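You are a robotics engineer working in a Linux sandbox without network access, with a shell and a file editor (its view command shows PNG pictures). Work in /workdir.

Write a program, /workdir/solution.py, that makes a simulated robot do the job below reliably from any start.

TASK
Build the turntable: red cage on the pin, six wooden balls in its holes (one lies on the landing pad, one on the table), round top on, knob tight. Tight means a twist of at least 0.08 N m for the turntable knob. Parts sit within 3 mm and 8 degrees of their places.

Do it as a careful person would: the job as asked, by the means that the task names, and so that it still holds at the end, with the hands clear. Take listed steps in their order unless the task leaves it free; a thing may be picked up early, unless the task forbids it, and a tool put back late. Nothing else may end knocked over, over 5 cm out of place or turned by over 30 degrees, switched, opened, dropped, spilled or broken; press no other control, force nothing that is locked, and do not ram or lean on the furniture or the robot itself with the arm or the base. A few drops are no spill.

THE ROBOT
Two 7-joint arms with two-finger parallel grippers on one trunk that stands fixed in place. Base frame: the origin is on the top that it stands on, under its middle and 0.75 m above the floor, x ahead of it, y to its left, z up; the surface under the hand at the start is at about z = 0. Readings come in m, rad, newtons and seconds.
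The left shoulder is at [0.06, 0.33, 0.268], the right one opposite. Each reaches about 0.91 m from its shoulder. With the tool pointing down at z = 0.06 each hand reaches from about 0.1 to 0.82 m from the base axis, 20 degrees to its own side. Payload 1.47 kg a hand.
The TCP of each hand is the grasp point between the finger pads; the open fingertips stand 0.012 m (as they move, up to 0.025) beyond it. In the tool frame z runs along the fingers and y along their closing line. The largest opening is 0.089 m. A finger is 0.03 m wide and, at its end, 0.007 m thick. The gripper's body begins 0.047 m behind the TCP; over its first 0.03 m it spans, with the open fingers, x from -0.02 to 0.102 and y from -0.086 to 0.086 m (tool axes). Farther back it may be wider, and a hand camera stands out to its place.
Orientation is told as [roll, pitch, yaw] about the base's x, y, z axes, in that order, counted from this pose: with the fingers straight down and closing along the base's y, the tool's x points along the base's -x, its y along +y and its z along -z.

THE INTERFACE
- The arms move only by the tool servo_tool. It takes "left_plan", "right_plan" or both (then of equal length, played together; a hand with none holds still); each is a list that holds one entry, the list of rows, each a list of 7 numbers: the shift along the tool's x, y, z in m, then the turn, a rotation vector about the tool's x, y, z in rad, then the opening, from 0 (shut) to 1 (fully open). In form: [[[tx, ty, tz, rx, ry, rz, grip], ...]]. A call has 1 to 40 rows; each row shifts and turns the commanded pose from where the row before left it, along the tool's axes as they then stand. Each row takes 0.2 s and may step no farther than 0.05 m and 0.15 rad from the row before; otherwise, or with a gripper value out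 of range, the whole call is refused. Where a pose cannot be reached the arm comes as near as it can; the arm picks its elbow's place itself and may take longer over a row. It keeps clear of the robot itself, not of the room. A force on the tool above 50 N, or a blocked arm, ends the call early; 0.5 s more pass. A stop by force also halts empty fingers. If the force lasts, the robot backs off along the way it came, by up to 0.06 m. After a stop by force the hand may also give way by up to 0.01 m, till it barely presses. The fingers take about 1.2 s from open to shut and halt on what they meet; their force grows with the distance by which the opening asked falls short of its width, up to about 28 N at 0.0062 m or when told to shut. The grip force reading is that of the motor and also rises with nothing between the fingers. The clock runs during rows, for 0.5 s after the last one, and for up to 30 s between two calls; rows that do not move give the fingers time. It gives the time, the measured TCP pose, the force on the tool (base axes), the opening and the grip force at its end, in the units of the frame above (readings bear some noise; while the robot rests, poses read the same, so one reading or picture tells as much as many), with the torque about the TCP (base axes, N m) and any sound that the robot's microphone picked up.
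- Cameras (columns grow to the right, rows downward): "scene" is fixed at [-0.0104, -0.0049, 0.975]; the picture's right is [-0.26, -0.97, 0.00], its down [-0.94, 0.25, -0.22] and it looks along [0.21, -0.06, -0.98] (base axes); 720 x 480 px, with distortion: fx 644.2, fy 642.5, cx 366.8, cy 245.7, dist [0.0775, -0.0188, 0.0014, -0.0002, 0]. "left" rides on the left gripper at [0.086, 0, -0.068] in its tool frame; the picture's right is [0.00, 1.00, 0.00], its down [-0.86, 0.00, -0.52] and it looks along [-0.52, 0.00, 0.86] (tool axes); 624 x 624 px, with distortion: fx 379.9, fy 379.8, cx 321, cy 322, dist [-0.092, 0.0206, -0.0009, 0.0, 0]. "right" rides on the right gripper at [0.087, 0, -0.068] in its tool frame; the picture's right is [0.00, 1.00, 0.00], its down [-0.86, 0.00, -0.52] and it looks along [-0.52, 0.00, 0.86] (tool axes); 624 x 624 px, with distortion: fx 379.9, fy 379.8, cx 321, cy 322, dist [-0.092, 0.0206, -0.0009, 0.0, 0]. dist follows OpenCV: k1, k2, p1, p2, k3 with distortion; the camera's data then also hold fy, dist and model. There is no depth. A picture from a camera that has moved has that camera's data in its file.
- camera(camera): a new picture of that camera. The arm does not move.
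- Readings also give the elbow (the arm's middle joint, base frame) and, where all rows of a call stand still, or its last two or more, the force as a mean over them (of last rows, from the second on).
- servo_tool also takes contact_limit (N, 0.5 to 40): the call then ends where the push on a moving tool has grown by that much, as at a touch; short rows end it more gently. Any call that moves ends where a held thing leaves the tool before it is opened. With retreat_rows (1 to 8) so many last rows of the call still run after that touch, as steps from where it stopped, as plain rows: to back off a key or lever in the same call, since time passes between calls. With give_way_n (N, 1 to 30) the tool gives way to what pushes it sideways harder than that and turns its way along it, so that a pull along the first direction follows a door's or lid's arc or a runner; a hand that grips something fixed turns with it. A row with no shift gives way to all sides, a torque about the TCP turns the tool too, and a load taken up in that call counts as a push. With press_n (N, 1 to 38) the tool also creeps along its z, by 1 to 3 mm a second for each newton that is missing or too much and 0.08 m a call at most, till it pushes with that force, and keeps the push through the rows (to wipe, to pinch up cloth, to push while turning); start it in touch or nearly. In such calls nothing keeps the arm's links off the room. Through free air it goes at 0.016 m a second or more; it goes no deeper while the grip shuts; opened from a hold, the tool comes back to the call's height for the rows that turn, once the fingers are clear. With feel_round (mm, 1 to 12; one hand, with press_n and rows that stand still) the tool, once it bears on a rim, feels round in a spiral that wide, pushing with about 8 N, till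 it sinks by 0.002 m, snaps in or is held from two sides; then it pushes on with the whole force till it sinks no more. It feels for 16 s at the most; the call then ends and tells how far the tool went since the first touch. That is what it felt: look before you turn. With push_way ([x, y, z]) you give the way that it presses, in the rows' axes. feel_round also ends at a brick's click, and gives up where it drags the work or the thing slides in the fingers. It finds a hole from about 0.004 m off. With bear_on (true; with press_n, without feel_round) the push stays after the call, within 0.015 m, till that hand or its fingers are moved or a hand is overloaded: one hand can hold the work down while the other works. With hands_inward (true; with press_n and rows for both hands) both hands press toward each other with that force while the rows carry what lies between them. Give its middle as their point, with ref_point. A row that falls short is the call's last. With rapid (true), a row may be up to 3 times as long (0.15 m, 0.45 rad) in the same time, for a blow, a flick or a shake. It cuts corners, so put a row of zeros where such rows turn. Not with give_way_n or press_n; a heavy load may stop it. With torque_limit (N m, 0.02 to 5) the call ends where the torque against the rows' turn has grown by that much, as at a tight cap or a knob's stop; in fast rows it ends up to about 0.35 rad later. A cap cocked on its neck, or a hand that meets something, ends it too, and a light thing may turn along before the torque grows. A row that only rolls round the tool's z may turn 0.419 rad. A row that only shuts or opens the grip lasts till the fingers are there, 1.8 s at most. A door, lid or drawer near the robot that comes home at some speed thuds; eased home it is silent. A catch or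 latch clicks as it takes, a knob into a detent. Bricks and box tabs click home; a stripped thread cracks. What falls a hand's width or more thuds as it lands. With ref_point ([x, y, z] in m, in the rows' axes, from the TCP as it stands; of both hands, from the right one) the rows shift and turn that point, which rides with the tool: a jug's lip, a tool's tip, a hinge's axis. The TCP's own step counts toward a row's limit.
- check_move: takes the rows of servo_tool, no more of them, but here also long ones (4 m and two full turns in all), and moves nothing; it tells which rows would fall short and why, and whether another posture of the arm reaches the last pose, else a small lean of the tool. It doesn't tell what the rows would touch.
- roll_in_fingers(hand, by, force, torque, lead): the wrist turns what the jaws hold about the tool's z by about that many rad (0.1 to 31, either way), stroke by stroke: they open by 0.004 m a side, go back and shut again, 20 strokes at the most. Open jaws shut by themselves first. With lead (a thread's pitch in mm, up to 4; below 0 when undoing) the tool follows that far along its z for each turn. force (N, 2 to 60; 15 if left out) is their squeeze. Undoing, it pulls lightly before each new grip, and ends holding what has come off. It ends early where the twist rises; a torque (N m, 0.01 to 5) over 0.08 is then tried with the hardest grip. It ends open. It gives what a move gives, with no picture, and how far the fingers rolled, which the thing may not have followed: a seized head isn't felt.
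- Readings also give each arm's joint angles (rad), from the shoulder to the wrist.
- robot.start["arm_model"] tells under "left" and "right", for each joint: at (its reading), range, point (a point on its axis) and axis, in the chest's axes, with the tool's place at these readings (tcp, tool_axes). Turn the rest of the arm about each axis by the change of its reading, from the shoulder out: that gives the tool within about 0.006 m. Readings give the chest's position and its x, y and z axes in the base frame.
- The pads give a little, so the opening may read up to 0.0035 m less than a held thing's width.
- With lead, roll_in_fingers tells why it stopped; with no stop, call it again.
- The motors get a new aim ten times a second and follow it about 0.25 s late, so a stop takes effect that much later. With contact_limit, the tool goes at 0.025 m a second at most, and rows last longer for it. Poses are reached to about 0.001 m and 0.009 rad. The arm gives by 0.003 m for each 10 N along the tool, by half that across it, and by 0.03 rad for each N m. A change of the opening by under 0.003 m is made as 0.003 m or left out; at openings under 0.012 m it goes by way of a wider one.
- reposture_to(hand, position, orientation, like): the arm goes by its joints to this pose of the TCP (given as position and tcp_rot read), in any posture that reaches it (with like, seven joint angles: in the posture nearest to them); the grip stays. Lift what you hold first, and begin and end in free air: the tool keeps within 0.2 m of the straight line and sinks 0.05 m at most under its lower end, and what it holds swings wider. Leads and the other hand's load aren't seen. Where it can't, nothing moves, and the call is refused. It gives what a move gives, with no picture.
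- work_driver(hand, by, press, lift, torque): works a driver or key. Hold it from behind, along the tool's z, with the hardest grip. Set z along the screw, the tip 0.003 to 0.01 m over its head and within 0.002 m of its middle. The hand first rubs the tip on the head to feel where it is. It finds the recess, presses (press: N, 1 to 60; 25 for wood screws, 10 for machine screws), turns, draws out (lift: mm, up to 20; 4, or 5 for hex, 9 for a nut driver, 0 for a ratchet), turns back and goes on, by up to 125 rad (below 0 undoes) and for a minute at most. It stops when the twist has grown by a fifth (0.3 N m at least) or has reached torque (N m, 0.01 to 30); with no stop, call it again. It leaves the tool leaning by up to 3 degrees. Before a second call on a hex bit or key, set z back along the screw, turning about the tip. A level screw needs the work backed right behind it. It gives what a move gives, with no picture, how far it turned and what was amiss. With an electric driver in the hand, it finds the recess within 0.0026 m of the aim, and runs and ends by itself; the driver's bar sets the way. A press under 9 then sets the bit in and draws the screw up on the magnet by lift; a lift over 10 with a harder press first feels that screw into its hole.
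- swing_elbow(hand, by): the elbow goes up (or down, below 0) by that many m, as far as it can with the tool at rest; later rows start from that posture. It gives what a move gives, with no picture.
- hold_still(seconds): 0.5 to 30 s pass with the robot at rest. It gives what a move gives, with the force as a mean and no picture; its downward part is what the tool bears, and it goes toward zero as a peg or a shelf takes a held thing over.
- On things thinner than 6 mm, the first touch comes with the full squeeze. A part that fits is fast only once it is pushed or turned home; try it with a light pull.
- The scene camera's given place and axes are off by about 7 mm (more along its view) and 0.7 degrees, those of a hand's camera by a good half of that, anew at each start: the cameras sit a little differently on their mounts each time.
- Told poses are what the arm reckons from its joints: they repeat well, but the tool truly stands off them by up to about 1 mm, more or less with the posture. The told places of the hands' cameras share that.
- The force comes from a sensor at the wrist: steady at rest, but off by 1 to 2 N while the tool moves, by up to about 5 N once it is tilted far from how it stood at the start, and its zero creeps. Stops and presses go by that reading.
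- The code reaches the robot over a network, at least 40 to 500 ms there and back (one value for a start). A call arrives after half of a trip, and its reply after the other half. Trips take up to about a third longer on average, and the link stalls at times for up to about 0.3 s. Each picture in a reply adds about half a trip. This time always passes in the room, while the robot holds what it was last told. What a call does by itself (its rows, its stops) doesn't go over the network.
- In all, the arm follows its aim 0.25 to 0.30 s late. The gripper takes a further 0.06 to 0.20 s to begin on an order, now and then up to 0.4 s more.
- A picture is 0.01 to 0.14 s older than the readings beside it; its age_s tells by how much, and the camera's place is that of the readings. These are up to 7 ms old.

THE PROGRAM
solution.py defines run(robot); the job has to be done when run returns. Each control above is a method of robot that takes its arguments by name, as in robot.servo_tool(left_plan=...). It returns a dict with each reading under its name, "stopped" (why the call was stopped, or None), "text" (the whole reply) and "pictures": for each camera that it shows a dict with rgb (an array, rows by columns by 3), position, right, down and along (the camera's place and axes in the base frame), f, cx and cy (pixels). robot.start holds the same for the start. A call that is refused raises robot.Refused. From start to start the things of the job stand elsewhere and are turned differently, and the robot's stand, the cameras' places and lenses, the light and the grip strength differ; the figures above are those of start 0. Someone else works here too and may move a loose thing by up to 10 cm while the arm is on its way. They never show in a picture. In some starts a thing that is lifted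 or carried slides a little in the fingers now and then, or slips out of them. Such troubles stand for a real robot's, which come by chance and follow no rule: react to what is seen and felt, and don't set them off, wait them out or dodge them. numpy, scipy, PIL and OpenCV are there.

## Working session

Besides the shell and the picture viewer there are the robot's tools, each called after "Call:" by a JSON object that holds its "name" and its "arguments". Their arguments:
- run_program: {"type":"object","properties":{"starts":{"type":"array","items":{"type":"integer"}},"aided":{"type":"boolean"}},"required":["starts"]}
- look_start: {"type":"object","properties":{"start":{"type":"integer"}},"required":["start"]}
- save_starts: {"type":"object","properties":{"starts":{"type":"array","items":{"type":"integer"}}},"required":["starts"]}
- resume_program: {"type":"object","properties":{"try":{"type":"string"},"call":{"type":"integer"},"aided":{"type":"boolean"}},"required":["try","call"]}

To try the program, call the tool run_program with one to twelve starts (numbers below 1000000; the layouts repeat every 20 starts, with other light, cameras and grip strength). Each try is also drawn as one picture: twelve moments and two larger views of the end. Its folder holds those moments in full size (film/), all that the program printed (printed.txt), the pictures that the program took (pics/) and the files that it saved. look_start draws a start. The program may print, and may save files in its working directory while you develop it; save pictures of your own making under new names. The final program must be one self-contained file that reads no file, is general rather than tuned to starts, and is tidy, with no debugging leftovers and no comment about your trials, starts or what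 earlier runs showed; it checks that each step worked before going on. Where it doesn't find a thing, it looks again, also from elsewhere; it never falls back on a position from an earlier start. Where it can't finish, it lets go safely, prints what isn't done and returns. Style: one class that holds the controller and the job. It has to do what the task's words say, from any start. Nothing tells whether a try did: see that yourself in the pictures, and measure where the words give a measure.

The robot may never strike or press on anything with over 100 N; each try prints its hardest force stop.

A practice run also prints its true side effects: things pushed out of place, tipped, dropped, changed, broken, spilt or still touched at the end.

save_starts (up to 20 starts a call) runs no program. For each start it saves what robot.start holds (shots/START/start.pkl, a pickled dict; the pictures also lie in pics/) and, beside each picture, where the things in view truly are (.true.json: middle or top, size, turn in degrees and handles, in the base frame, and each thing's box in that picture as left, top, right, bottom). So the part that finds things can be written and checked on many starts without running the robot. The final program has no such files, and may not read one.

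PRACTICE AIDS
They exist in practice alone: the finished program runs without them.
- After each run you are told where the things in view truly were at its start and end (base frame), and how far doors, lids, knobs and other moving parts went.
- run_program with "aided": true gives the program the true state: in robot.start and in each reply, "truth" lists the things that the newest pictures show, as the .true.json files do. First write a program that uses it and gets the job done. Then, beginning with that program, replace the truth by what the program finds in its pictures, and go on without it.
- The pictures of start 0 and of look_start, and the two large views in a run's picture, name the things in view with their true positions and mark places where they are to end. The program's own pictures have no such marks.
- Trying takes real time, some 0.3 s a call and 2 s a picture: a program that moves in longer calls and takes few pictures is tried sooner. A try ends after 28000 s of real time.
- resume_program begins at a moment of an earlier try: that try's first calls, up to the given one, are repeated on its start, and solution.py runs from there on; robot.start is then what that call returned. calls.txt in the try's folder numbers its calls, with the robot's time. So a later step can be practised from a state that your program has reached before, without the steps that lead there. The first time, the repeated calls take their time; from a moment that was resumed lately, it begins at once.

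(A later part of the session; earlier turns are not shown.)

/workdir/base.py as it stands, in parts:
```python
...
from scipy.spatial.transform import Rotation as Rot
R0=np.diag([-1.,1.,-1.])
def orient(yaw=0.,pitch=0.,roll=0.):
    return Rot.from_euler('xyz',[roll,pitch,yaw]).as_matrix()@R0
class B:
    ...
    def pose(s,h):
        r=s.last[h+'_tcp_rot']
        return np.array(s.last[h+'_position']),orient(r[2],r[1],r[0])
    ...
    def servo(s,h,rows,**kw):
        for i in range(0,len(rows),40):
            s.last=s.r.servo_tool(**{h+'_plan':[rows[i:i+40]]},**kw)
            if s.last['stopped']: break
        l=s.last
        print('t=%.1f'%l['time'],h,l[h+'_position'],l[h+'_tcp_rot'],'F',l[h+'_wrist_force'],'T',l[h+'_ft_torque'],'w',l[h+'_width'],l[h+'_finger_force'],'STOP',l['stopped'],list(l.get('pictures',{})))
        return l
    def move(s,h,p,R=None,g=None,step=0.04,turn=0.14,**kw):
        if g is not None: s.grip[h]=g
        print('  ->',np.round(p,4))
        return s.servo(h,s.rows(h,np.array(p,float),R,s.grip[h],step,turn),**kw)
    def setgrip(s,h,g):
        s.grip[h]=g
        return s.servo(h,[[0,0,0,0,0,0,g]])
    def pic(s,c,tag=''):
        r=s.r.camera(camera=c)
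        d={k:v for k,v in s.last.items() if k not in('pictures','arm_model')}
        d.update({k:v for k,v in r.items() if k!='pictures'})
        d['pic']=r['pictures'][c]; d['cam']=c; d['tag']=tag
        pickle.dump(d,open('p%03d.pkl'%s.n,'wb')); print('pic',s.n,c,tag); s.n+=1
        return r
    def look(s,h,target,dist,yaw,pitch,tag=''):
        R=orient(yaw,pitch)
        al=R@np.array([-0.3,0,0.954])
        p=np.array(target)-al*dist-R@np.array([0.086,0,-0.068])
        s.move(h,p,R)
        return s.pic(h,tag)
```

```bash
cd /workdir && ls runs/003_start3 runs/003_start3/*/ && head -c 5000 runs/003_start3/printed.txt; cat > mont.py <<'EOF'
import sys,pickle,cv2,numpy as np
d=sys.argv[1]; ids=[int(x) for x in sys.argv[2:]]
ims=[]
for i in ids:
    p=pickle.load(open(f'{d}/p{i:03d}.pkl','rb'))
    im=p['pic']['rgb'][:,:,::-1].copy()
    if im.shape[0]!=624: im=cv2.resize(im,(624,624))
    cv2.putText(im,f"{i} {p['tag']}",(5,20),0,0.6,(0,255,0),2); ims.append(im)
c=2 if len(ims)<=4 else 3
while len(ims)%c: ims.append(ims[0]*0)
cv2.imwrite('my/m.png',np.vstack([np.hstack(ims[i:i+c]) for i in range(0,len(ims),c)]))
EOF
python3 mont.py runs/003_start3 0 1 3 4
```

```text
runs/003_start3:
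calls.txt
film
film.png
p000.pkl
p001.pkl
p002.pkl
p003.pkl
p004.pkl
p005.pkl
p006.pkl
p007.pkl
p008.pkl
p009.pkl
p010.pkl
p011.pkl
p012.pkl
p013.pkl
p014.pkl
p015.pkl
pics
printed.txt
solution.py

runs/003_start3/film/:
00_0s.png
01_6s.png
02_12s.png
03_17s.png
04_24s.png
05_30s.png
06_30s.png
07_36s.png
08_42s.png
09_48s.png
10_50s.png
11_50s.png

runs/003_start3/pics/:
000_left.json
000_left.png
000_right.json
000_right.png
000_scene.json
000_scene.png
002_right.json
002_right.png
004_right.json
004_right.png
007_right.json
007_right.png
010_right.json
010_right.png
013_right.json
013_right.png
016_right.json
016_right.png
019_right.json
019_right.png
024_right.json
024_right.png
026_right.json
026_right.png
030_right.json
030_right.png
032_right.json
032_right.png
037_left.json
037_left.png
040_left.json
040_left.png
042_left.json
042_left.png
046_left.json
046_left.png
047_scene.json
047_scene.png
  -> [ 0.336  -0.14    0.1928]
t=1.6 right [0.3364, -0.1401, 0.1927] [0.002, 0.002, -0.003] F [0.2, 0.1, -0.1] T [-0.02, 0.02, 0.0] w 0.0888 0.1 STOP None []
pic 0 right stand
time: 1.6
left_position: [0.3523, 0.17, 0.3583]
left_tcp_rot: [0.002, 0.0, -0.002]
left_wrist_force: [0.1, 0.0, 0.0]
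left_ft_torque: [0.0, 0.01, 0.0]
left_width: 0.0888
left_finger_force: 0.0
left_joint angles: [1.072, -0.543, -0.412, 2.119, -0.209, 1.529, -2.421]
left_elbow: [0.0261, 0.4371, 0.544]
right_position: [0.3364, -0.1401, 0.1927]
right_tcp_rot: [0.002, 0.002, -0.003]
right_wrist_force: [0.2, 0.1, -0.1]
right_ft_torque: [-0.02, 0.02, 0.0]
right_width: 0.0888
right_finger_force: 0.1
right_joint angles: [1.063, -0.463, -0.431, 2.548, -0.218, 1.028, -2.353]
right_elbow: [0.0361, -0.4182, 0.552]
right joints allow a turn about the tool's z of: [6.283, -1.396]
chest position: [-0.0, -0.0, 0.2679]
chest axes: [[1.0, 0.0, 0.0], [0.0, 1.0, 0.0], [0.0, 0.0, 1.0]]
taken
dict_keys(['stopped', 'text', 'taken', 'truth', 'pictures'])
  -> [ 0.354  -0.14    0.1356]
t=3.5 right [0.354, -0.14, 0.1359] [-0.002, -0.004, 0.007] F [0.3, -0.1, 0.1] T [0.01, 0.04, -0.01] w 0.0888 0.1 STOP None []
pic 1 right stand
  -> [ 0.3711 -0.14    0.1796]
t=5.7 right [0.3709, -0.1399, 0.1791] [0.002, 0.3, -0.002] F [-0.1, -0.1, 0.2] T [0.02, -0.02, -0.01] w 0.0888 0.0 STOP None []
pic 2 right stand
  -> [ 0.25 -0.14  0.22]
t=8.1 right [0.2501, -0.14, 0.2203] [-0.002, -0.005, 0.0] F [-0.2, -0.5, 0.1] T [0.05, -0.01, 0.0] w 0.0888 0.1 STOP None []
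  -> [ 0.24 -0.14  0.15]
t=10.0 right [0.2399, -0.1395, 0.1506] [0.002, -0.702, -0.004] F [-0.7, 1.0, -0.7] T [-0.1, -0.14, -0.08] w 0.0888 0.1 STOP None []
pic 3 right side
  -> [ 0.21 -0.14  0.12]
t=12.1 right [0.2094, -0.14, 0.1204] [-0.006, -0.794, 0.005] F [-0.8, 0.6, -0.9] T [-0.08, -0.17, -0.08] w 0.0888 0.1 STOP None []
pic 4 right side
  -> [ 0.25 -0.14  0.22]
t=14.8 right [0.25, -0.1404, 0.2191] [0.004, 0.002, 0.004] F [0.1, -0.1, 0.0] T [0.01, 0.01, -0.01] w 0.0888 0.1 STOP None []
  -> [ 0.329  -0.297   0.1046]
t=16.9 right [0.3278, -0.2978, 0.1047] [0.004, 0.002, -0.004] F [-0.1, 0.0, -0.1] T [0.0, -0.01, 0.0] w 0.0888 0.0 STOP None []
pic 5 right top
  -> [ 0.26  -0.297  0.06 ]
t=19.2 right [0.261, -0.2967, 0.06] [-0.002, -0.002, -0.002] F [-0.1, -0.1, -0.3] T [-0.01, 0.01, -0.01] w 0.0888 0.0 STOP None []
pic 6 right top
  -> [ 0.26  -0.297  0.2  ]
t=21.5 right [0.26, -0.2973, 0.2001] [-0.005, -0.004, 0.005] F [0.1, 0.1, -0.1] T [-0.02, 0.02, 0.0] w 0.0888 0.2 STOP None []
  -> [ 0.36  -0.014  0.2  ]
t=24.0 right [0.361, -0.0134, 0.2001] [-0.004, 0.009, 0.0] F [0.0, 0.1, -0.3] T [-0.01, 0.0, -0.01] w 0.0888 0.2 STOP None []
  -> [ 0.407 -0.014  0.076]
t=25.7 right [0.4068, -0.0138, 0.076] [0.005, -0.001, 0.001] F [-0.3, 0.0, -0.2] T [-0.01, -0.04, 0.0] w 0.0888 0.1 STOP None []
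pic 7 right knob
  -> [ 0.35  -0.014  0.05 ]
t=27.6 right [0.3505, -0.0134, 0.05] [0.002, -0.005, 0.0] F [0.1, 0.0, -0.2] T [0.0, 0.02, 0.0] w 0.0888 0.2 STOP None []
pic 8 right knob
  -> [ 0.36  -0.014  0.15 ]
t=29.8 right [0.3598, -0.0145, 0.1503] [0.004, -0.004, 0.0] F [-0.1, 0.2, -0.2] T [-0.03, 0.0, -0.02] w 0.0888 0.0 STOP None []
  -> [0.487 0.01  0.1  ]
t=31.6 right [0.4877, 0.0095, 0.0988] [-0.007, 0.005, 0.0] F [-0.3, -0.2, -0.1] T [0.01, -0.03, 0.0] w 0.0888 0.1 STOP None []
pic 9 right pad
  -> [0.44 0.01 0.08]
t=33.7 right [0.4397, 0.0104, 0.0806] [0.004, -0.3, -0.006] F [-0.2, -0.1, -0.7] T [-0.01, -0.05, -0.01] w 0.0888 0.0 STOP None []
pic 10 right pad
  -> [ 0.36  -0.014  0.25 ]
t=36.3 right [0.3602, -0.0139, 0.2508] [0.005, -0.003, 0.005] F [0.0, 0.1, 0.3] T [-0.03, 0.01, -0.02] w 0.0888 0.0 STOP None []
  -> [ 0.3 -0.3  0.3]
t=38.8 right [0.2987, -0.2995, 0.3016] [-0.002, 0.0, -0.007] F [0.1, -0.2, 0.0] T [0.03, 0.01, -0.01] w 0.0888 0.1 STOP None []
  -> [0.351  0.098  0.0951]
t=41.1 left [0.3509, 0.0991, 0.0948] [0.003, 0.003, 0.0] F [-0.1, 0.3, -0.1] T [-0.05, -0.02, 0.0] w 0.0888 0.1 STOP None []
pic 11 left cage
  -> [0.28  0.098 0.06 ]
t=43.0 left [0.2798, 0.0968, 0.0603] [-0.002, -0.007, -0.001] F [0.2, 0.4, -0.3] T [-0.04, 0.02, 0.0] w 0.0888 0.0 STOP None []
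pic 12 left cage
  -> [0.24  0.098 0.09 ]
t=45.5 left [0.2398, 0.0985, 0.0903] [-0.003, -0.497, 0.002] F [0.1, -0.1, 0.0] T [0.02, 0.02, 0.01] w 0.0888 0.0 STOP None []
pic 13 left cage
  -> [0.28 0.2  0.2 ]
t=47.8 left [0.2802, 0.199, 0.1996] [-0.003, 0.0, -0.004] F [0.0, 0.4, 0.2] T [-0.07, 0.0, 0.0] w 0.0888 0.0 STOP None []
  -> [0.31 0.24 0.16]
t=49.1 left [0.3098, 0.2415, 0.1608] [0.004, 0.003, 0.007] F [-0.2, 0.3, 0.1] T [-0.04, -0.03, 0.01] w 0.0888 0.1 STOP None []
pic 14 left ball
pic 15 scene 
```

View /workdir/my/m.png

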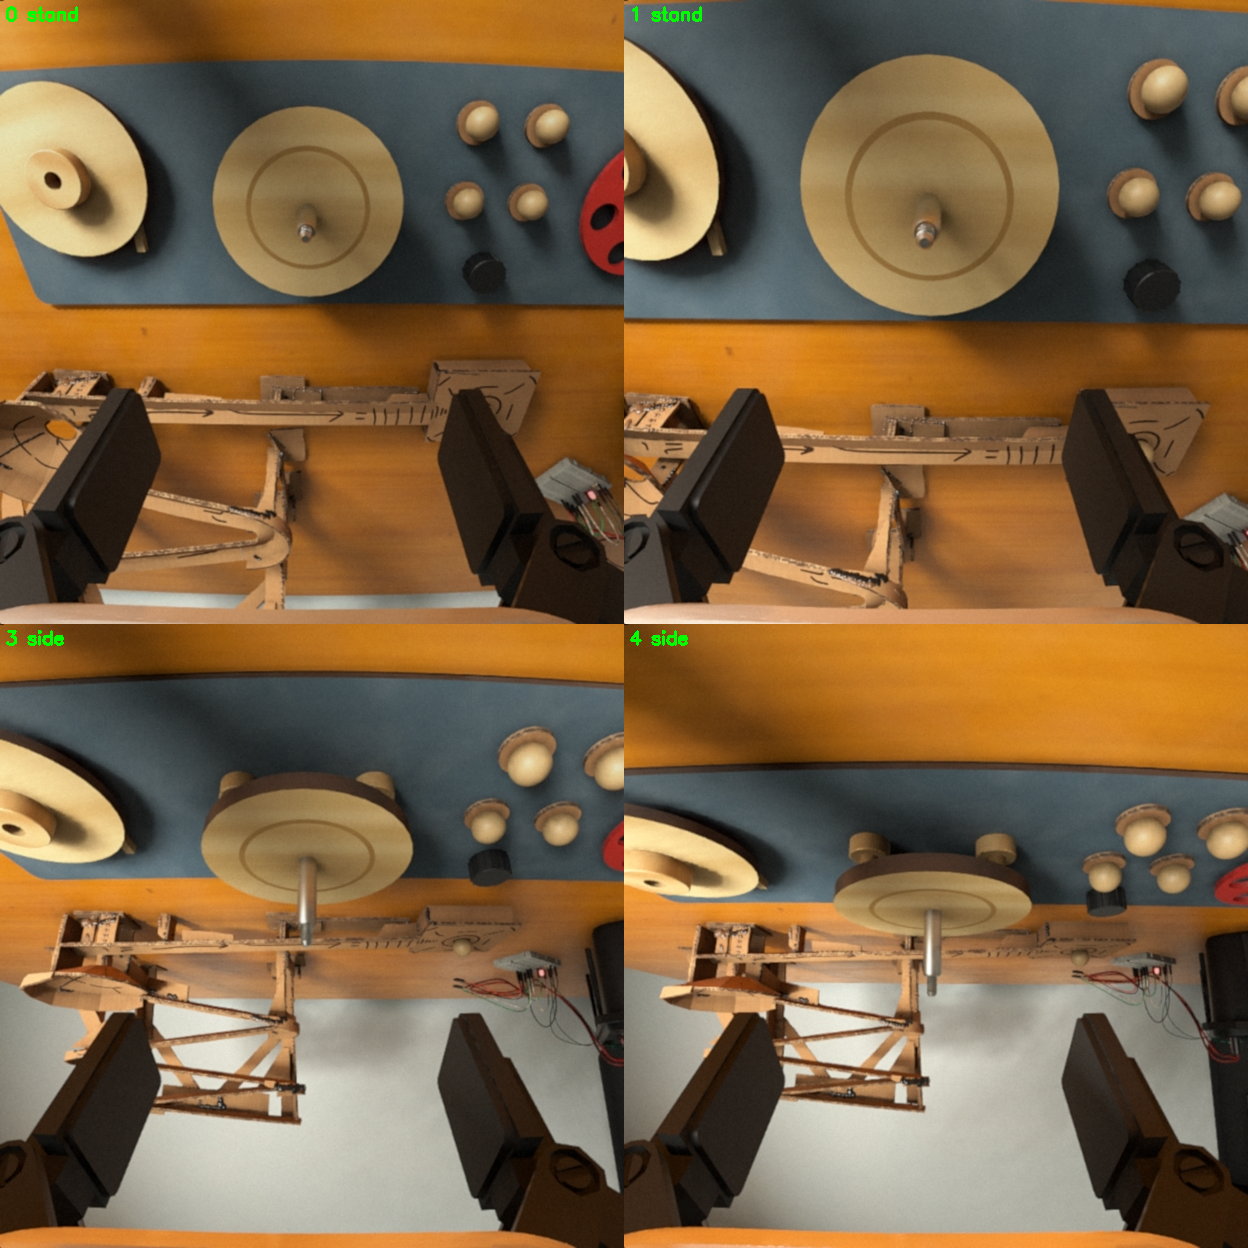

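View /workdir/runs/003_start3/film.png

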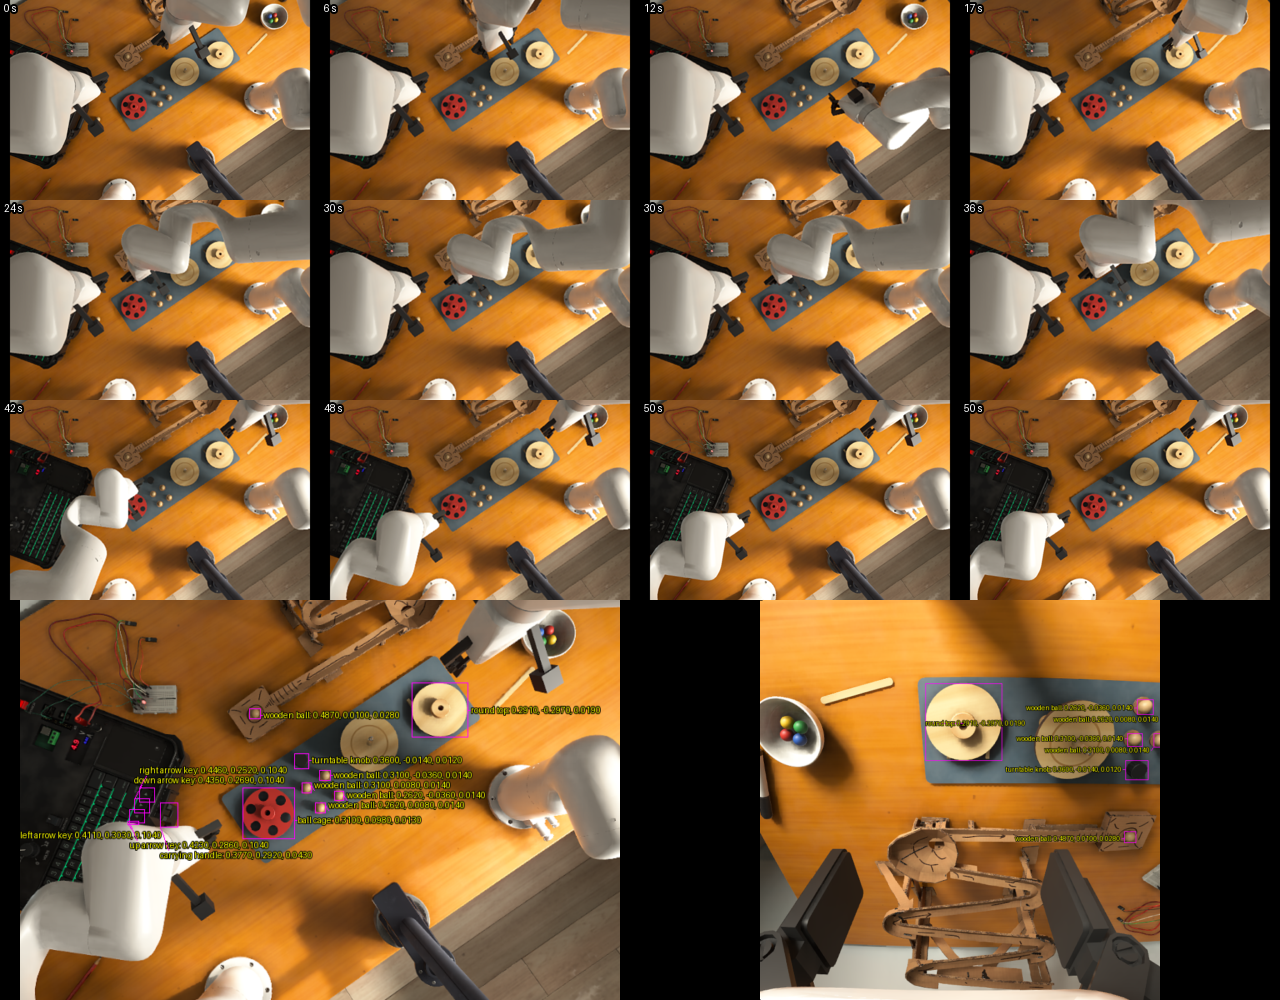

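```bash
cd /workdir && python3 mont.py runs/003_start3 6 8 10 12 13 14
```

```text
(no output)
```

View /workdir/my/m.png

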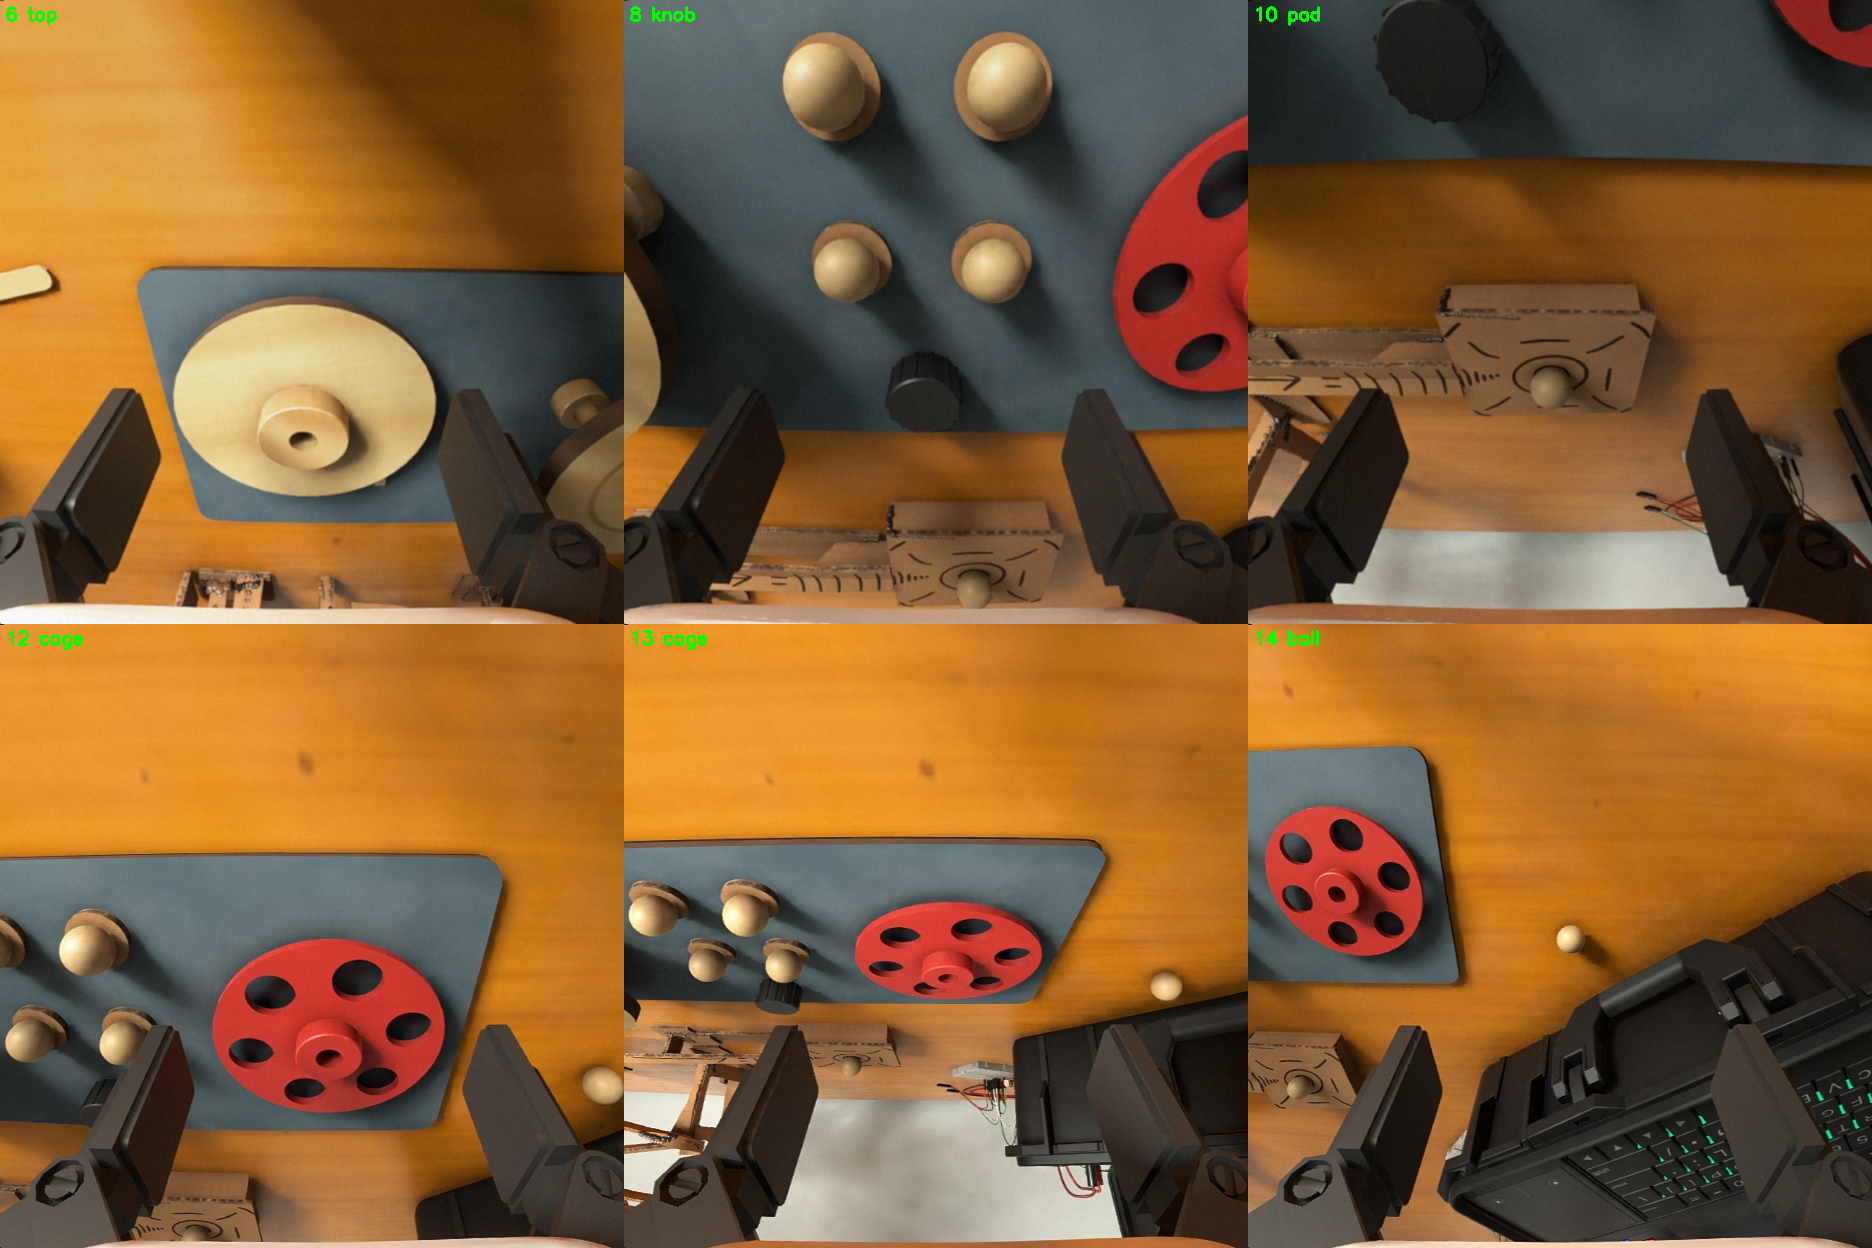

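```bash
cd /workdir && cat > vis.py <<'EOF'
import numpy as np, cv2, pickle
from scipy.spatial.transform import Rotation as Rot
from scipy.ndimage import map_coordinates
from scipy.optimize import least_squares
class V:
    def __init__(s,pic,m=np.zeros(6)):
        s.rgb=pic['rgb']; s.p0=np.array(pic['position'],float)
        A=np.array([pic['right'],pic['down'],pic['along']],float).T
        u,_,vt=np.linalg.svd(A); s.A0=u@vt
        s.K=np.array([[pic['f'],0,pic['cx']],[0,pic.get('fy',pic['f']),pic['cy']],[0,0,1.]]); s.d=np.array(pic['dist'],float)
        s.mount(m)
    def mount(s,m):
        s.p=s.p0+s.A0@m[:3]; s.A=s.A0@Rot.from_rotvec(m[3:6]).as_matrix(); return s
    def proj(s,P):
        q=(np.asarray(P)-s.p)@s.A; x=q[...,0]/q[...,2]; y=q[...,1]/q[...,2]
        k1,k2,p1,p2,k3=s.d; r=x*x+y*y; f=1+r*(k1+r*(k2+r*k3))
        u=x*f+2*p1*x*y+p2*(r+2*x*x); v=y*f+p1*(r+2*y*y)+2*p2*x*y
        return np.stack([u*s.K[0,0]+s.K[0,2],v*s.K[1,1]+s.K[1,2]],-1)
    def ray(s,px):
        px=np.asarray(px,float); n=cv2.undistortPoints(px.reshape(-1,1,2),s.K,s.d).reshape(-1,2)
        r=np.c_[n,np.ones(len(n))]@s.A.T; r/=np.linalg.norm(r,axis=1)[:,None]
        return r.reshape(px.shape[:-1]+(3,))
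    def onz(s,px,z):
        r=s.ray(px); return s.p+r*((z-s.p[2])/r[...,2])[...,None]
def load(d,i): return pickle.load(open(f'{d}/p{i:03d}.pkl','rb'))
def circ(c,r,n=90,nrm=(0,0,1)):
    a=np.arange(n)*2*np.pi/n; nrm=np.array(nrm,float); nrm/=np.linalg.norm(nrm)
    e2=np.cross(nrm,[1,0,0]); e2/=np.linalg.norm(e2); e1=np.cross(e2,nrm)
    return np.asarray(c)+r*(np.cos(a)[:,None]*e1+np.sin(a)[:,None]*e2)
def sph(v,c,r,n=40):
    d=np.asarray(c)-v.p; L=np.linalg.norm(d)
    return circ(v.p+d*(1-r*r/L/L),r*np.sqrt(1-r*r/L/L),n,-d)
def normals(px):
    t=np.roll(px,-1,0)-np.roll(px,1,0); n=np.c_[t[:,1],-t[:,0]]; n/=np.linalg.norm(n,axis=1)[:,None]
    if np.sum(n*(px-px.mean(0)))<0: n=-n
    return n
def edges(img,px,w,thr=4):
    n=normals(px); t=np.arange(-w-1,w+1.01,0.5)
    q=px[:,None]+n[:,None]*t[None,:,None]
    ok=(q.min((1,2))>1)&(q[...,0].max(1)<img.shape[1]-2)&(q[...,1].max(1)<img.shape[0]-2)
    pr=map_coordinates(img,[q[...,1],q[...,0]],order=1)
    g=pr[:,:-2]-pr[:,2:]; tt=t[1:-1]
    k=np.argmax(g[:,1:-1],1)+1; i=np.arange(len(px))
    a,b,c=g[i,k-1],g[i,k],g[i,k+1]
    off=tt[k]+0.5*np.clip(0.5*(a-c)/np.minimum(a-2*b+c,-1e-6),-1,1)
    ok&=b>thr
    return px+n*off[:,None],n,ok
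def zoom(v,c,half,sc,curves=(),gam=1):
    c=np.round(c).astype(int); im=cv2.copyMakeBorder(v.rgb[:,:,::-1],300,300,300,300,0)
    im=im[c[1]-half+300:c[1]+half+300,c[0]-half+300:c[0]+half+300]
    im=(255*(im/255.)**gam).astype(np.uint8)
    im=cv2.resize(im,None,fx=sc,fy=sc,interpolation=cv2.INTER_CUBIC)
    for px in curves:
        for p in px:
            q=((p-c+half+0.5)*sc-0.5); cv2.circle(im,(int(round(q[0])),int(round(q[1]))),1,(0,255,0),-1)
    return im
EOF
cat > meas.py <<'EOF'
from vis import *
D='runs/003_start3'
ids=[0,1,2,3,4,5,7,8,9]
vs={i:V(load(D,i)['pic']) for i in ids}
ch={i:cv2.GaussianBlur(vs[i].rgb.astype(np.float32),(0,0),0.7) for i in ids}
# params: mount6, stand xyz r ringr, balls 4x3, ball r, df,dcx,dcy
x0=np.r_[np.zeros(6),0.31,-0.14,0.036,0.056,0.035,[.262,.008,.014,.262,-.036,.014,.31,.008,.014,.31,-.036,.014],0.0095]
def curves(x):
    out=[]
    for i in ids:
        v=vs[i].mount(x[:6])
        if i in(0,1,2,3,4): out.append((i,'s',v.proj(circ(x[6:9],x[9]))))
        if i in (0,1,2,3,4,7,8):
            for k in range(4): out.append((i,'b',v.proj(sph(v,x[11+3*k:14+3*k],x[23]))))
    return out
x=x0.copy()
for w in(14,8,4,3,2,2):
    obs=[edges(ch[i][...,1] if k=='b' or i in(3,4) else ch[i][...,0],px,w if k=='s' else min(w,6)) for i,k,px in curves(x)]
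    def res(x):
        return np.concatenate([((px-e)*n).sum(1)[ok] for (i,k,px),(e,n,ok) in zip(curves(x),obs)]+[(x-x0)*10])
    r=least_squares(res,x,loss='soft_l1',f_scale=0.3,x_scale=1e-3); x=r.x
    print(w,np.round(x*1000,2),np.median(abs(r.fun)))
for (i,k,px),(e,n,ok) in zip(curves(x),obs):
    if ok.sum()>5:
        d=((px-e)*n).sum(1)[ok]; print(i,k,ok.sum(),np.round(np.linalg.lstsq(np.c_[n[ok],np.ones(ok.sum())],d,rcond=None)[0],2))
np.save('my/m3r.npy',x)
ims=[]
for i in (1,3,4,8):
    ims.append(zoom(vs[i],(312,220),220,1.5,[px for j,k,px in curves(x) if j==i]))
cv2.imwrite('my/m.png',np.vstack([np.hstack(ims[:2]),np.hstack(ims[2:])]))
EOF
python3 meas.py
```

```text
14 [  -9.83   -0.45   -1.37   -5.7     8.81   -1.63  310.19 -155.33   37.42
   56.05   35.    261.13   -3.95   14.26  261.26  -47.16   13.88  309.33
   -3.24   13.69  309.54  -47.03   12.72    8.81] 0.6189039974514877
8 [ 6.8600e+00  1.9900e+00 -4.1800e+00  2.0000e-02  1.3760e+01 -1.3500e+00
  3.1036e+02 -1.3765e+02  3.8110e+01  5.7010e+01  3.5000e+01  2.6061e+02
  1.2690e+01  1.4920e+01  2.6091e+02 -3.0980e+01  1.3860e+01  3.0918e+02
  1.2730e+01  1.5070e+01  3.0984e+02 -3.0960e+01  1.3430e+01  8.9100e+00] 0.6057976282327766
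4 [  19.64    2.95   -5.77    2.19    8.38   -1.9   310.28 -126.12   38.38
   57.42   35.    260.24   24.58   15.45  260.41  -19.92   14.73  308.87
   24.43   15.84  309.54  -19.59   14.76    9.08] 0.6182923084650475
3 [  20.82    3.09   -5.15    2.62    8.19   -2.06  310.48 -124.98   38.44
   57.27   35.    260.56   25.47   15.43  260.64  -19.25   15.09  309.12
   25.41   15.56  309.83  -18.79   14.88    9.07] 0.5266687483033751
2 [  15.35    2.67   -4.02    1.7     7.94   -2.04  310.63 -130.48   38.34
   57.     35.    260.98   19.41   15.35  261.07  -25.4    15.13  309.49
   19.49   15.22  309.89  -25.12   15.1     9.04] 0.40978424811455044
2 [   7.66    2.29   -3.21    0.9     8.19   -1.49  310.68 -138.08   38.24
   56.8    35.    261.26   11.44   15.33  261.32  -33.33   15.11  309.74
   11.55   15.15  310.01  -33.13   15.16    9.03] 0.38771875144141077
0 s 90 [-0.27 -0.04  0.02]
0 b 40 [-0.04  0.26  0.22]
0 b 40 [-0.47 -0.16 -0.13]
0 b 40 [0.12 0.06 0.19]
0 b 40 [-0.31 -0.09 -0.  ]
1 s 90 [ 0.86  0.2  -0.36]
1 b 15 [-3.55  0.98 -3.15]
1 b 40 [ 0.08 -0.34 -0.58]
1 b 40 [0.22 0.14 0.03]
1 b 40 [ 0.42  0.12 -0.28]
2 s 90 [-0.27 -0.13  0.07]
2 b 40 [ 0.17 -0.08  0.4 ]
2 b 40 [-0.42 -0.3   0.21]
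2 b 40 [0.05 0.45 0.75]
2 b 40 [-0.3   0.06  0.18]
3 s 86 [-0.14  0.24  0.05]
3 b 23 [ 0.13 -0.18  0.31]
3 b 40 [-0.36  0.5  -0.53]
3 b 40 [-0.17 -0.47  0.47]
3 b 40 [-0.35 -0.24  0.42]
4 s 81 [ 0.16 -0.17  0.15]
4 b 31 [ 0.73 -0.91  1.07]
4 b 40 [-0.02 -0.35 -0.  ]
4 b 40 [ 0.29 -0.51  0.55]
4 b 40 [ 0.28 -0.96  0.61]
7 b 27 [-0.91  0.1   0.22]
7 b 8 [ 5.39 -1.12 -1.02]
8 b 24 [-0.37 -0.03 -0.22]
8 b 8 [ 5.44 -3.71 -1.52]
8 b 25 [-0.2   0.81 -0.49]
8 b 14 [-0.45 -0.1   0.37]
```

View /workdir/my/m.png

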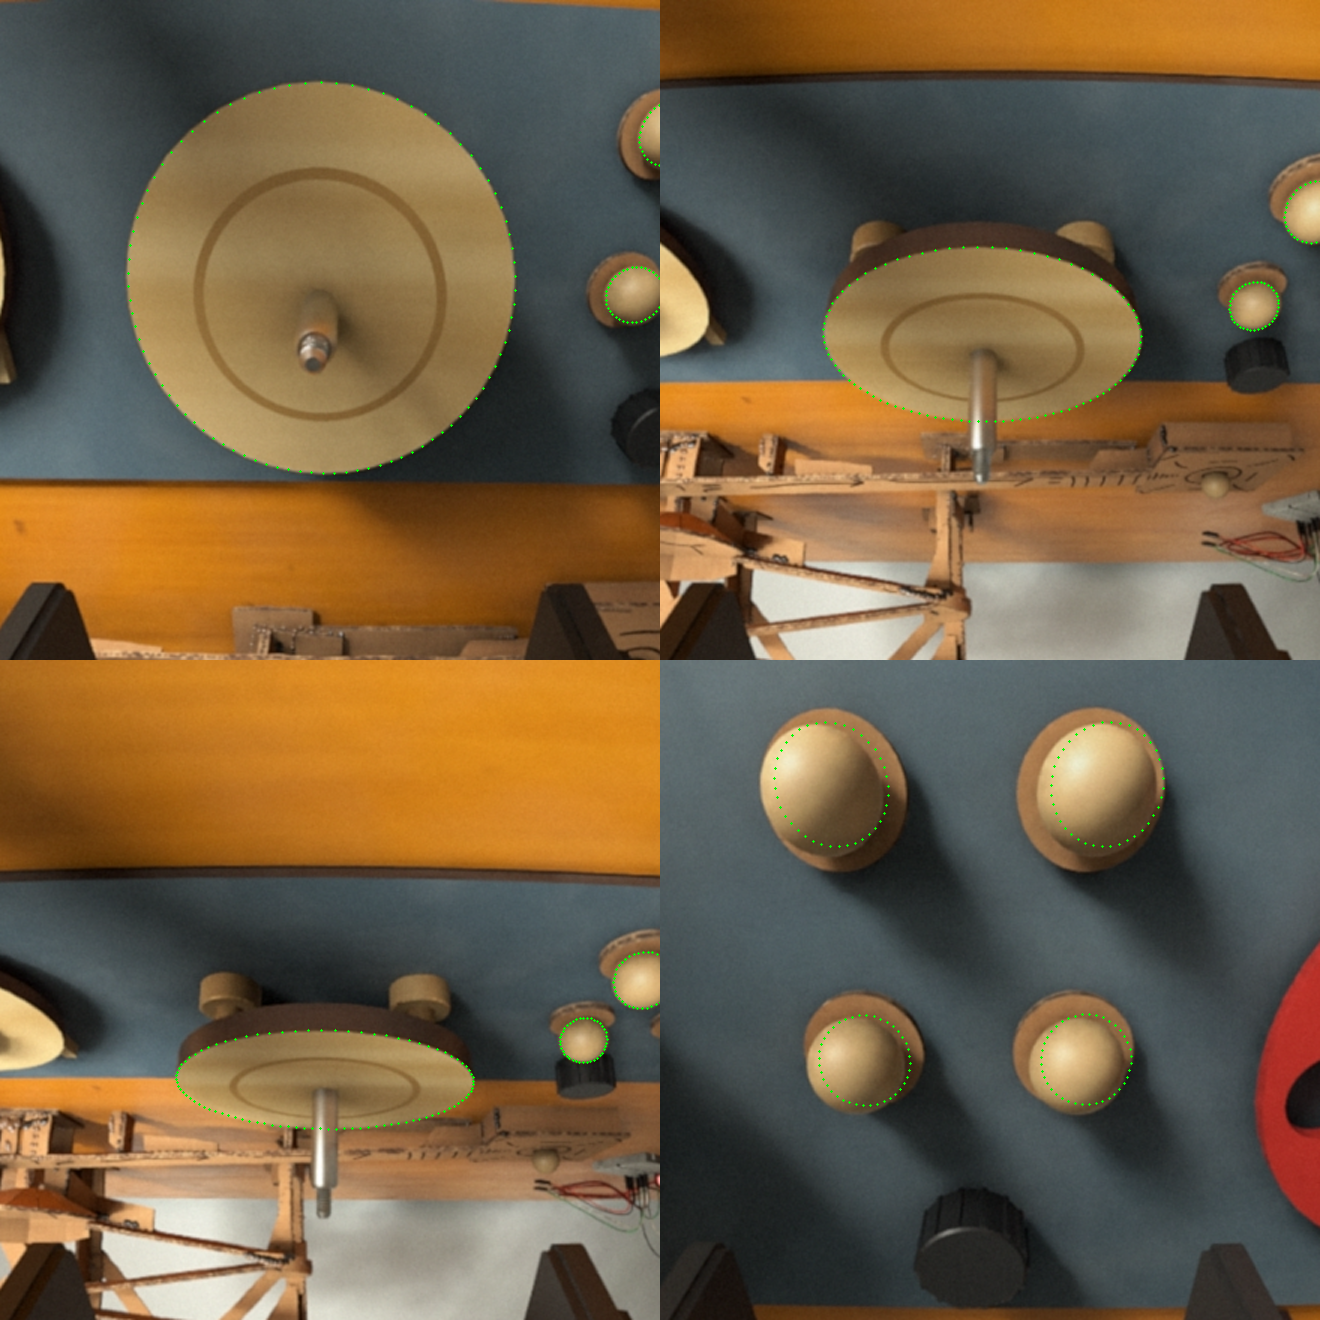

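```bash
cd /workdir && sed -i 's/^R0=np.diag/import builtins\n_f=open("log.txt","w")\ndef print(*a): builtins.print(*a,file=_f,flush=True)\nR0=np.diag/' base.py && cat base.py > solution.py; cat >> solution.py <<'EOF'
def run(robot):
    b=B(robot)
    b.move('left',[0.25,0.5,0.36],orient(0.5,0))
    h='right'
    st=np.array([0.31,-0.14,0.037])
    for yaw,pitch,d in [(0,0,0.3),(0,0,0.17),(0.5,-0.2,0.17),(-0.8,0,0.17),(-1.57,0,0.17),(-1.57,-0.3,0.2),(-2.4,0,0.17),(-3.14,0,0.17),(-3.14,0,0.28)]:
        R=orient(yaw,pitch)
        b.look(h,st,d,yaw,pitch,'stand'); print(b.last['right_joint angles'])
    for yaw in (-3.14,-2.1,-1.05,0):
        b.move(h,[0.31,-0.14,0.12],orient(yaw)); b.pic(h,'over'); print(b.last['right_joint angles'])
    for d in ([0,0.07,0.14],[0,-0.07,0.14],[-0.05,0,0.12]):
        b.move(h,np.array([0.31,-0.14,0])+d,orient(0)); b.pic(h,'over')
    print('small moves')
    for r in [0,0,0,0.0003,0.0003,0.0003,0.0003,-0.0003,-0.0003,-0.0003,0.001,0.001,-0.001,-0.001,0.003,-0.003,0,0]:
        print(r); b.servo(h,[[r,0,0,0,0,0,1]])
    for r in [0.02,-0.02,0.02,-0.02,0.02,-0.02]:
        print(r); b.servo(h,[[0,r,0,0,0,0,1]]); b.servo(h,[[0,0,0,0,0,0,1]]*3)
    print('touch')
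    b.move(h,[0.18,-0.08,0.12],orient(-1.2))
    for g in (1,0.7,0.5,0.35,0.2,0.0):
        b.move(h,[0.18,-0.08,0.032],orient(-1.2)); b.setgrip(h,g)
        b.move(h,[0.18,-0.08,0.008],orient(-1.2),step=0.0007,contact_limit=2); b.pic(h,'touch')
    print(b.last['text'])
    b.move(h,[0.25,-0.14,0.2],orient(-1.2),g=0.6)
    b.move(h,[0.30,-0.35,0.12],orient(-1.57))
    for p in ([0.193,-0.379,0.03],[0.21,-0.296,0.03]):
      for yaw in (-0.8,-1.57,-2.3,-3.1):
        p0,Ra=b.pose(h); R=orient(yaw); w=Rot.from_matrix(Ra.T@R).as_rotvec()
        q=np.array(p)+[0,0,0.06]
        rows=[[0,0,0,*w,0.6],[*(R.T@(q-p0)),0,0,0,0.6],[0,0,0.06,0,0,0,0.6]]
        r=robot.check_move(right_plan=[[list(map(float,x)) for x in rows]]); print(p,yaw,r)
EOF
```

```text
(no output)
```

Call:
{"name": "run_program", "arguments": {"starts": [3], "aided": true}}

```text
start 3: the program ran to its end; ended at 135 s after 98 calls; force stops 0; side effects: none; picture: runs/004_start3/film.png
truly, at the start (base frame, m): ball cage middle [0.31, 0.098, 0.013], turned -78.0 degrees; wooden ball middle [0.262, 0.008, 0.014], turned -90.0 degrees; wooden ball middle [0.262, -0.036, 0.014], turned -90.0 degrees; wooden ball middle [0.31, 0.008, 0.014], turned 90.0 degrees; wooden ball middle [0.31, -0.036, 0.014], turned 90.0 degrees; wooden ball middle [0.487, 0.01, 0.028], turned -89.0 degrees; wooden ball middle [0.348, 0.242, 0.01], turned 100.0 degrees; round top middle [0.291, -0.297, 0.019], turned -77.0 degrees; turntable knob middle [0.36, -0.014, 0.012], turned -90.0 degrees; right arrow key middle [0.446, 0.252, 0.104], slid to -0.0 (shut 0.0, open 0.002); down arrow key middle [0.435, 0.269, 0.104], slid to -0.0 (shut 0.0, open 0.002); up arrow key middle [0.423, 0.286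, 0.104], slid to -0.0 (shut 0.0, open 0.002); turntable stand middle [0.31, -0.14, 0.045], turned -90.0 degrees; left arrow key middle [0.411, 0.303, 0.104], slid to -0.0 (shut 0.0, open 0.002); right shift key middle [0.458, 0.275, 0.104], slid to -0.0 (shut 0.0, open 0.002); slash key middle [0.44, 0.301, 0.104], slid to -0.0 (shut 0.0, open 0.002)
truly, at the end (base frame, m): ball cage middle [0.31, 0.098, 0.013], turned -78.0 degrees; wooden ball middle [0.262, 0.008, 0.014], turned -90.0 degrees; wooden ball middle [0.262, -0.036, 0.014], turned -90.0 degrees; wooden ball middle [0.31, 0.008, 0.014], turned 90.0 degrees; wooden ball middle [0.31, -0.036, 0.014], turned 90.0 degrees; wooden ball middle [0.487, 0.01, 0.028], turned -89.0 degrees; wooden ball middle [0.348, 0.242, 0.01], turned 100.0 degrees; round top middle [0.291, -0.297, 0.019], turned -77.0 degrees; turntable knob middle [0.36, -0.014, 0.012], turned -90.0 degrees; craft stick middle [0.245, -0.45, 0.001], turned -78.0 degrees; green ball middle [0.289, -0.537, 0.019], turned 90.0 degrees; blue ball middle [0.308, -0.545, 0.019], turned 90.0 degrees; ball dish middle [0.295, -0.55, 0.018], turned -90.0 degrees; turntable stand middle [0.31, -0.14, 0.045], turned -90.0 degrees; yellow ball middle [0.282, -0.555, 0.019], turned -90.0 degrees; red ball middle [0.3, -0.563, 0.019], turned 90.0 degrees
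truly, parts that move: right arrow key slides from 0 (shut) to 2 (open) mm: -0 at the start, -0 to -0 on the way, -0 at the end; down arrow key slides from 0 (shut) to 2 (open) mm: -0 at the start, -0 to -0 on the way, -0 at the end; up arrow key slides from 0 (shut) to 2 (open) mm: -0 at the start, -0 to -0 on the way, -0 at the end; left arrow key slides from 0 (shut) to 2 (open) mm: -0 at the start, -0 to -0 on the way, -0 at the end; right shift key slides from 0 (shut) to 2 (open) mm: -0 at the start, -0 to -0 on the way, -0 at the end; slash key slides from 0 (shut) to 2 (open) mm: -0 at the start, -0 to -0 on the way, -0 at the end; ctrl key slides from 0 (shut) to 2 (open) mm: -0 at the start, -0 to -0 on the way, -0 at the end; left shift key slides from 0 (shut) to 2 (open) mm: -0 at the start, -0 to -0 on the way, -0 at the end
```

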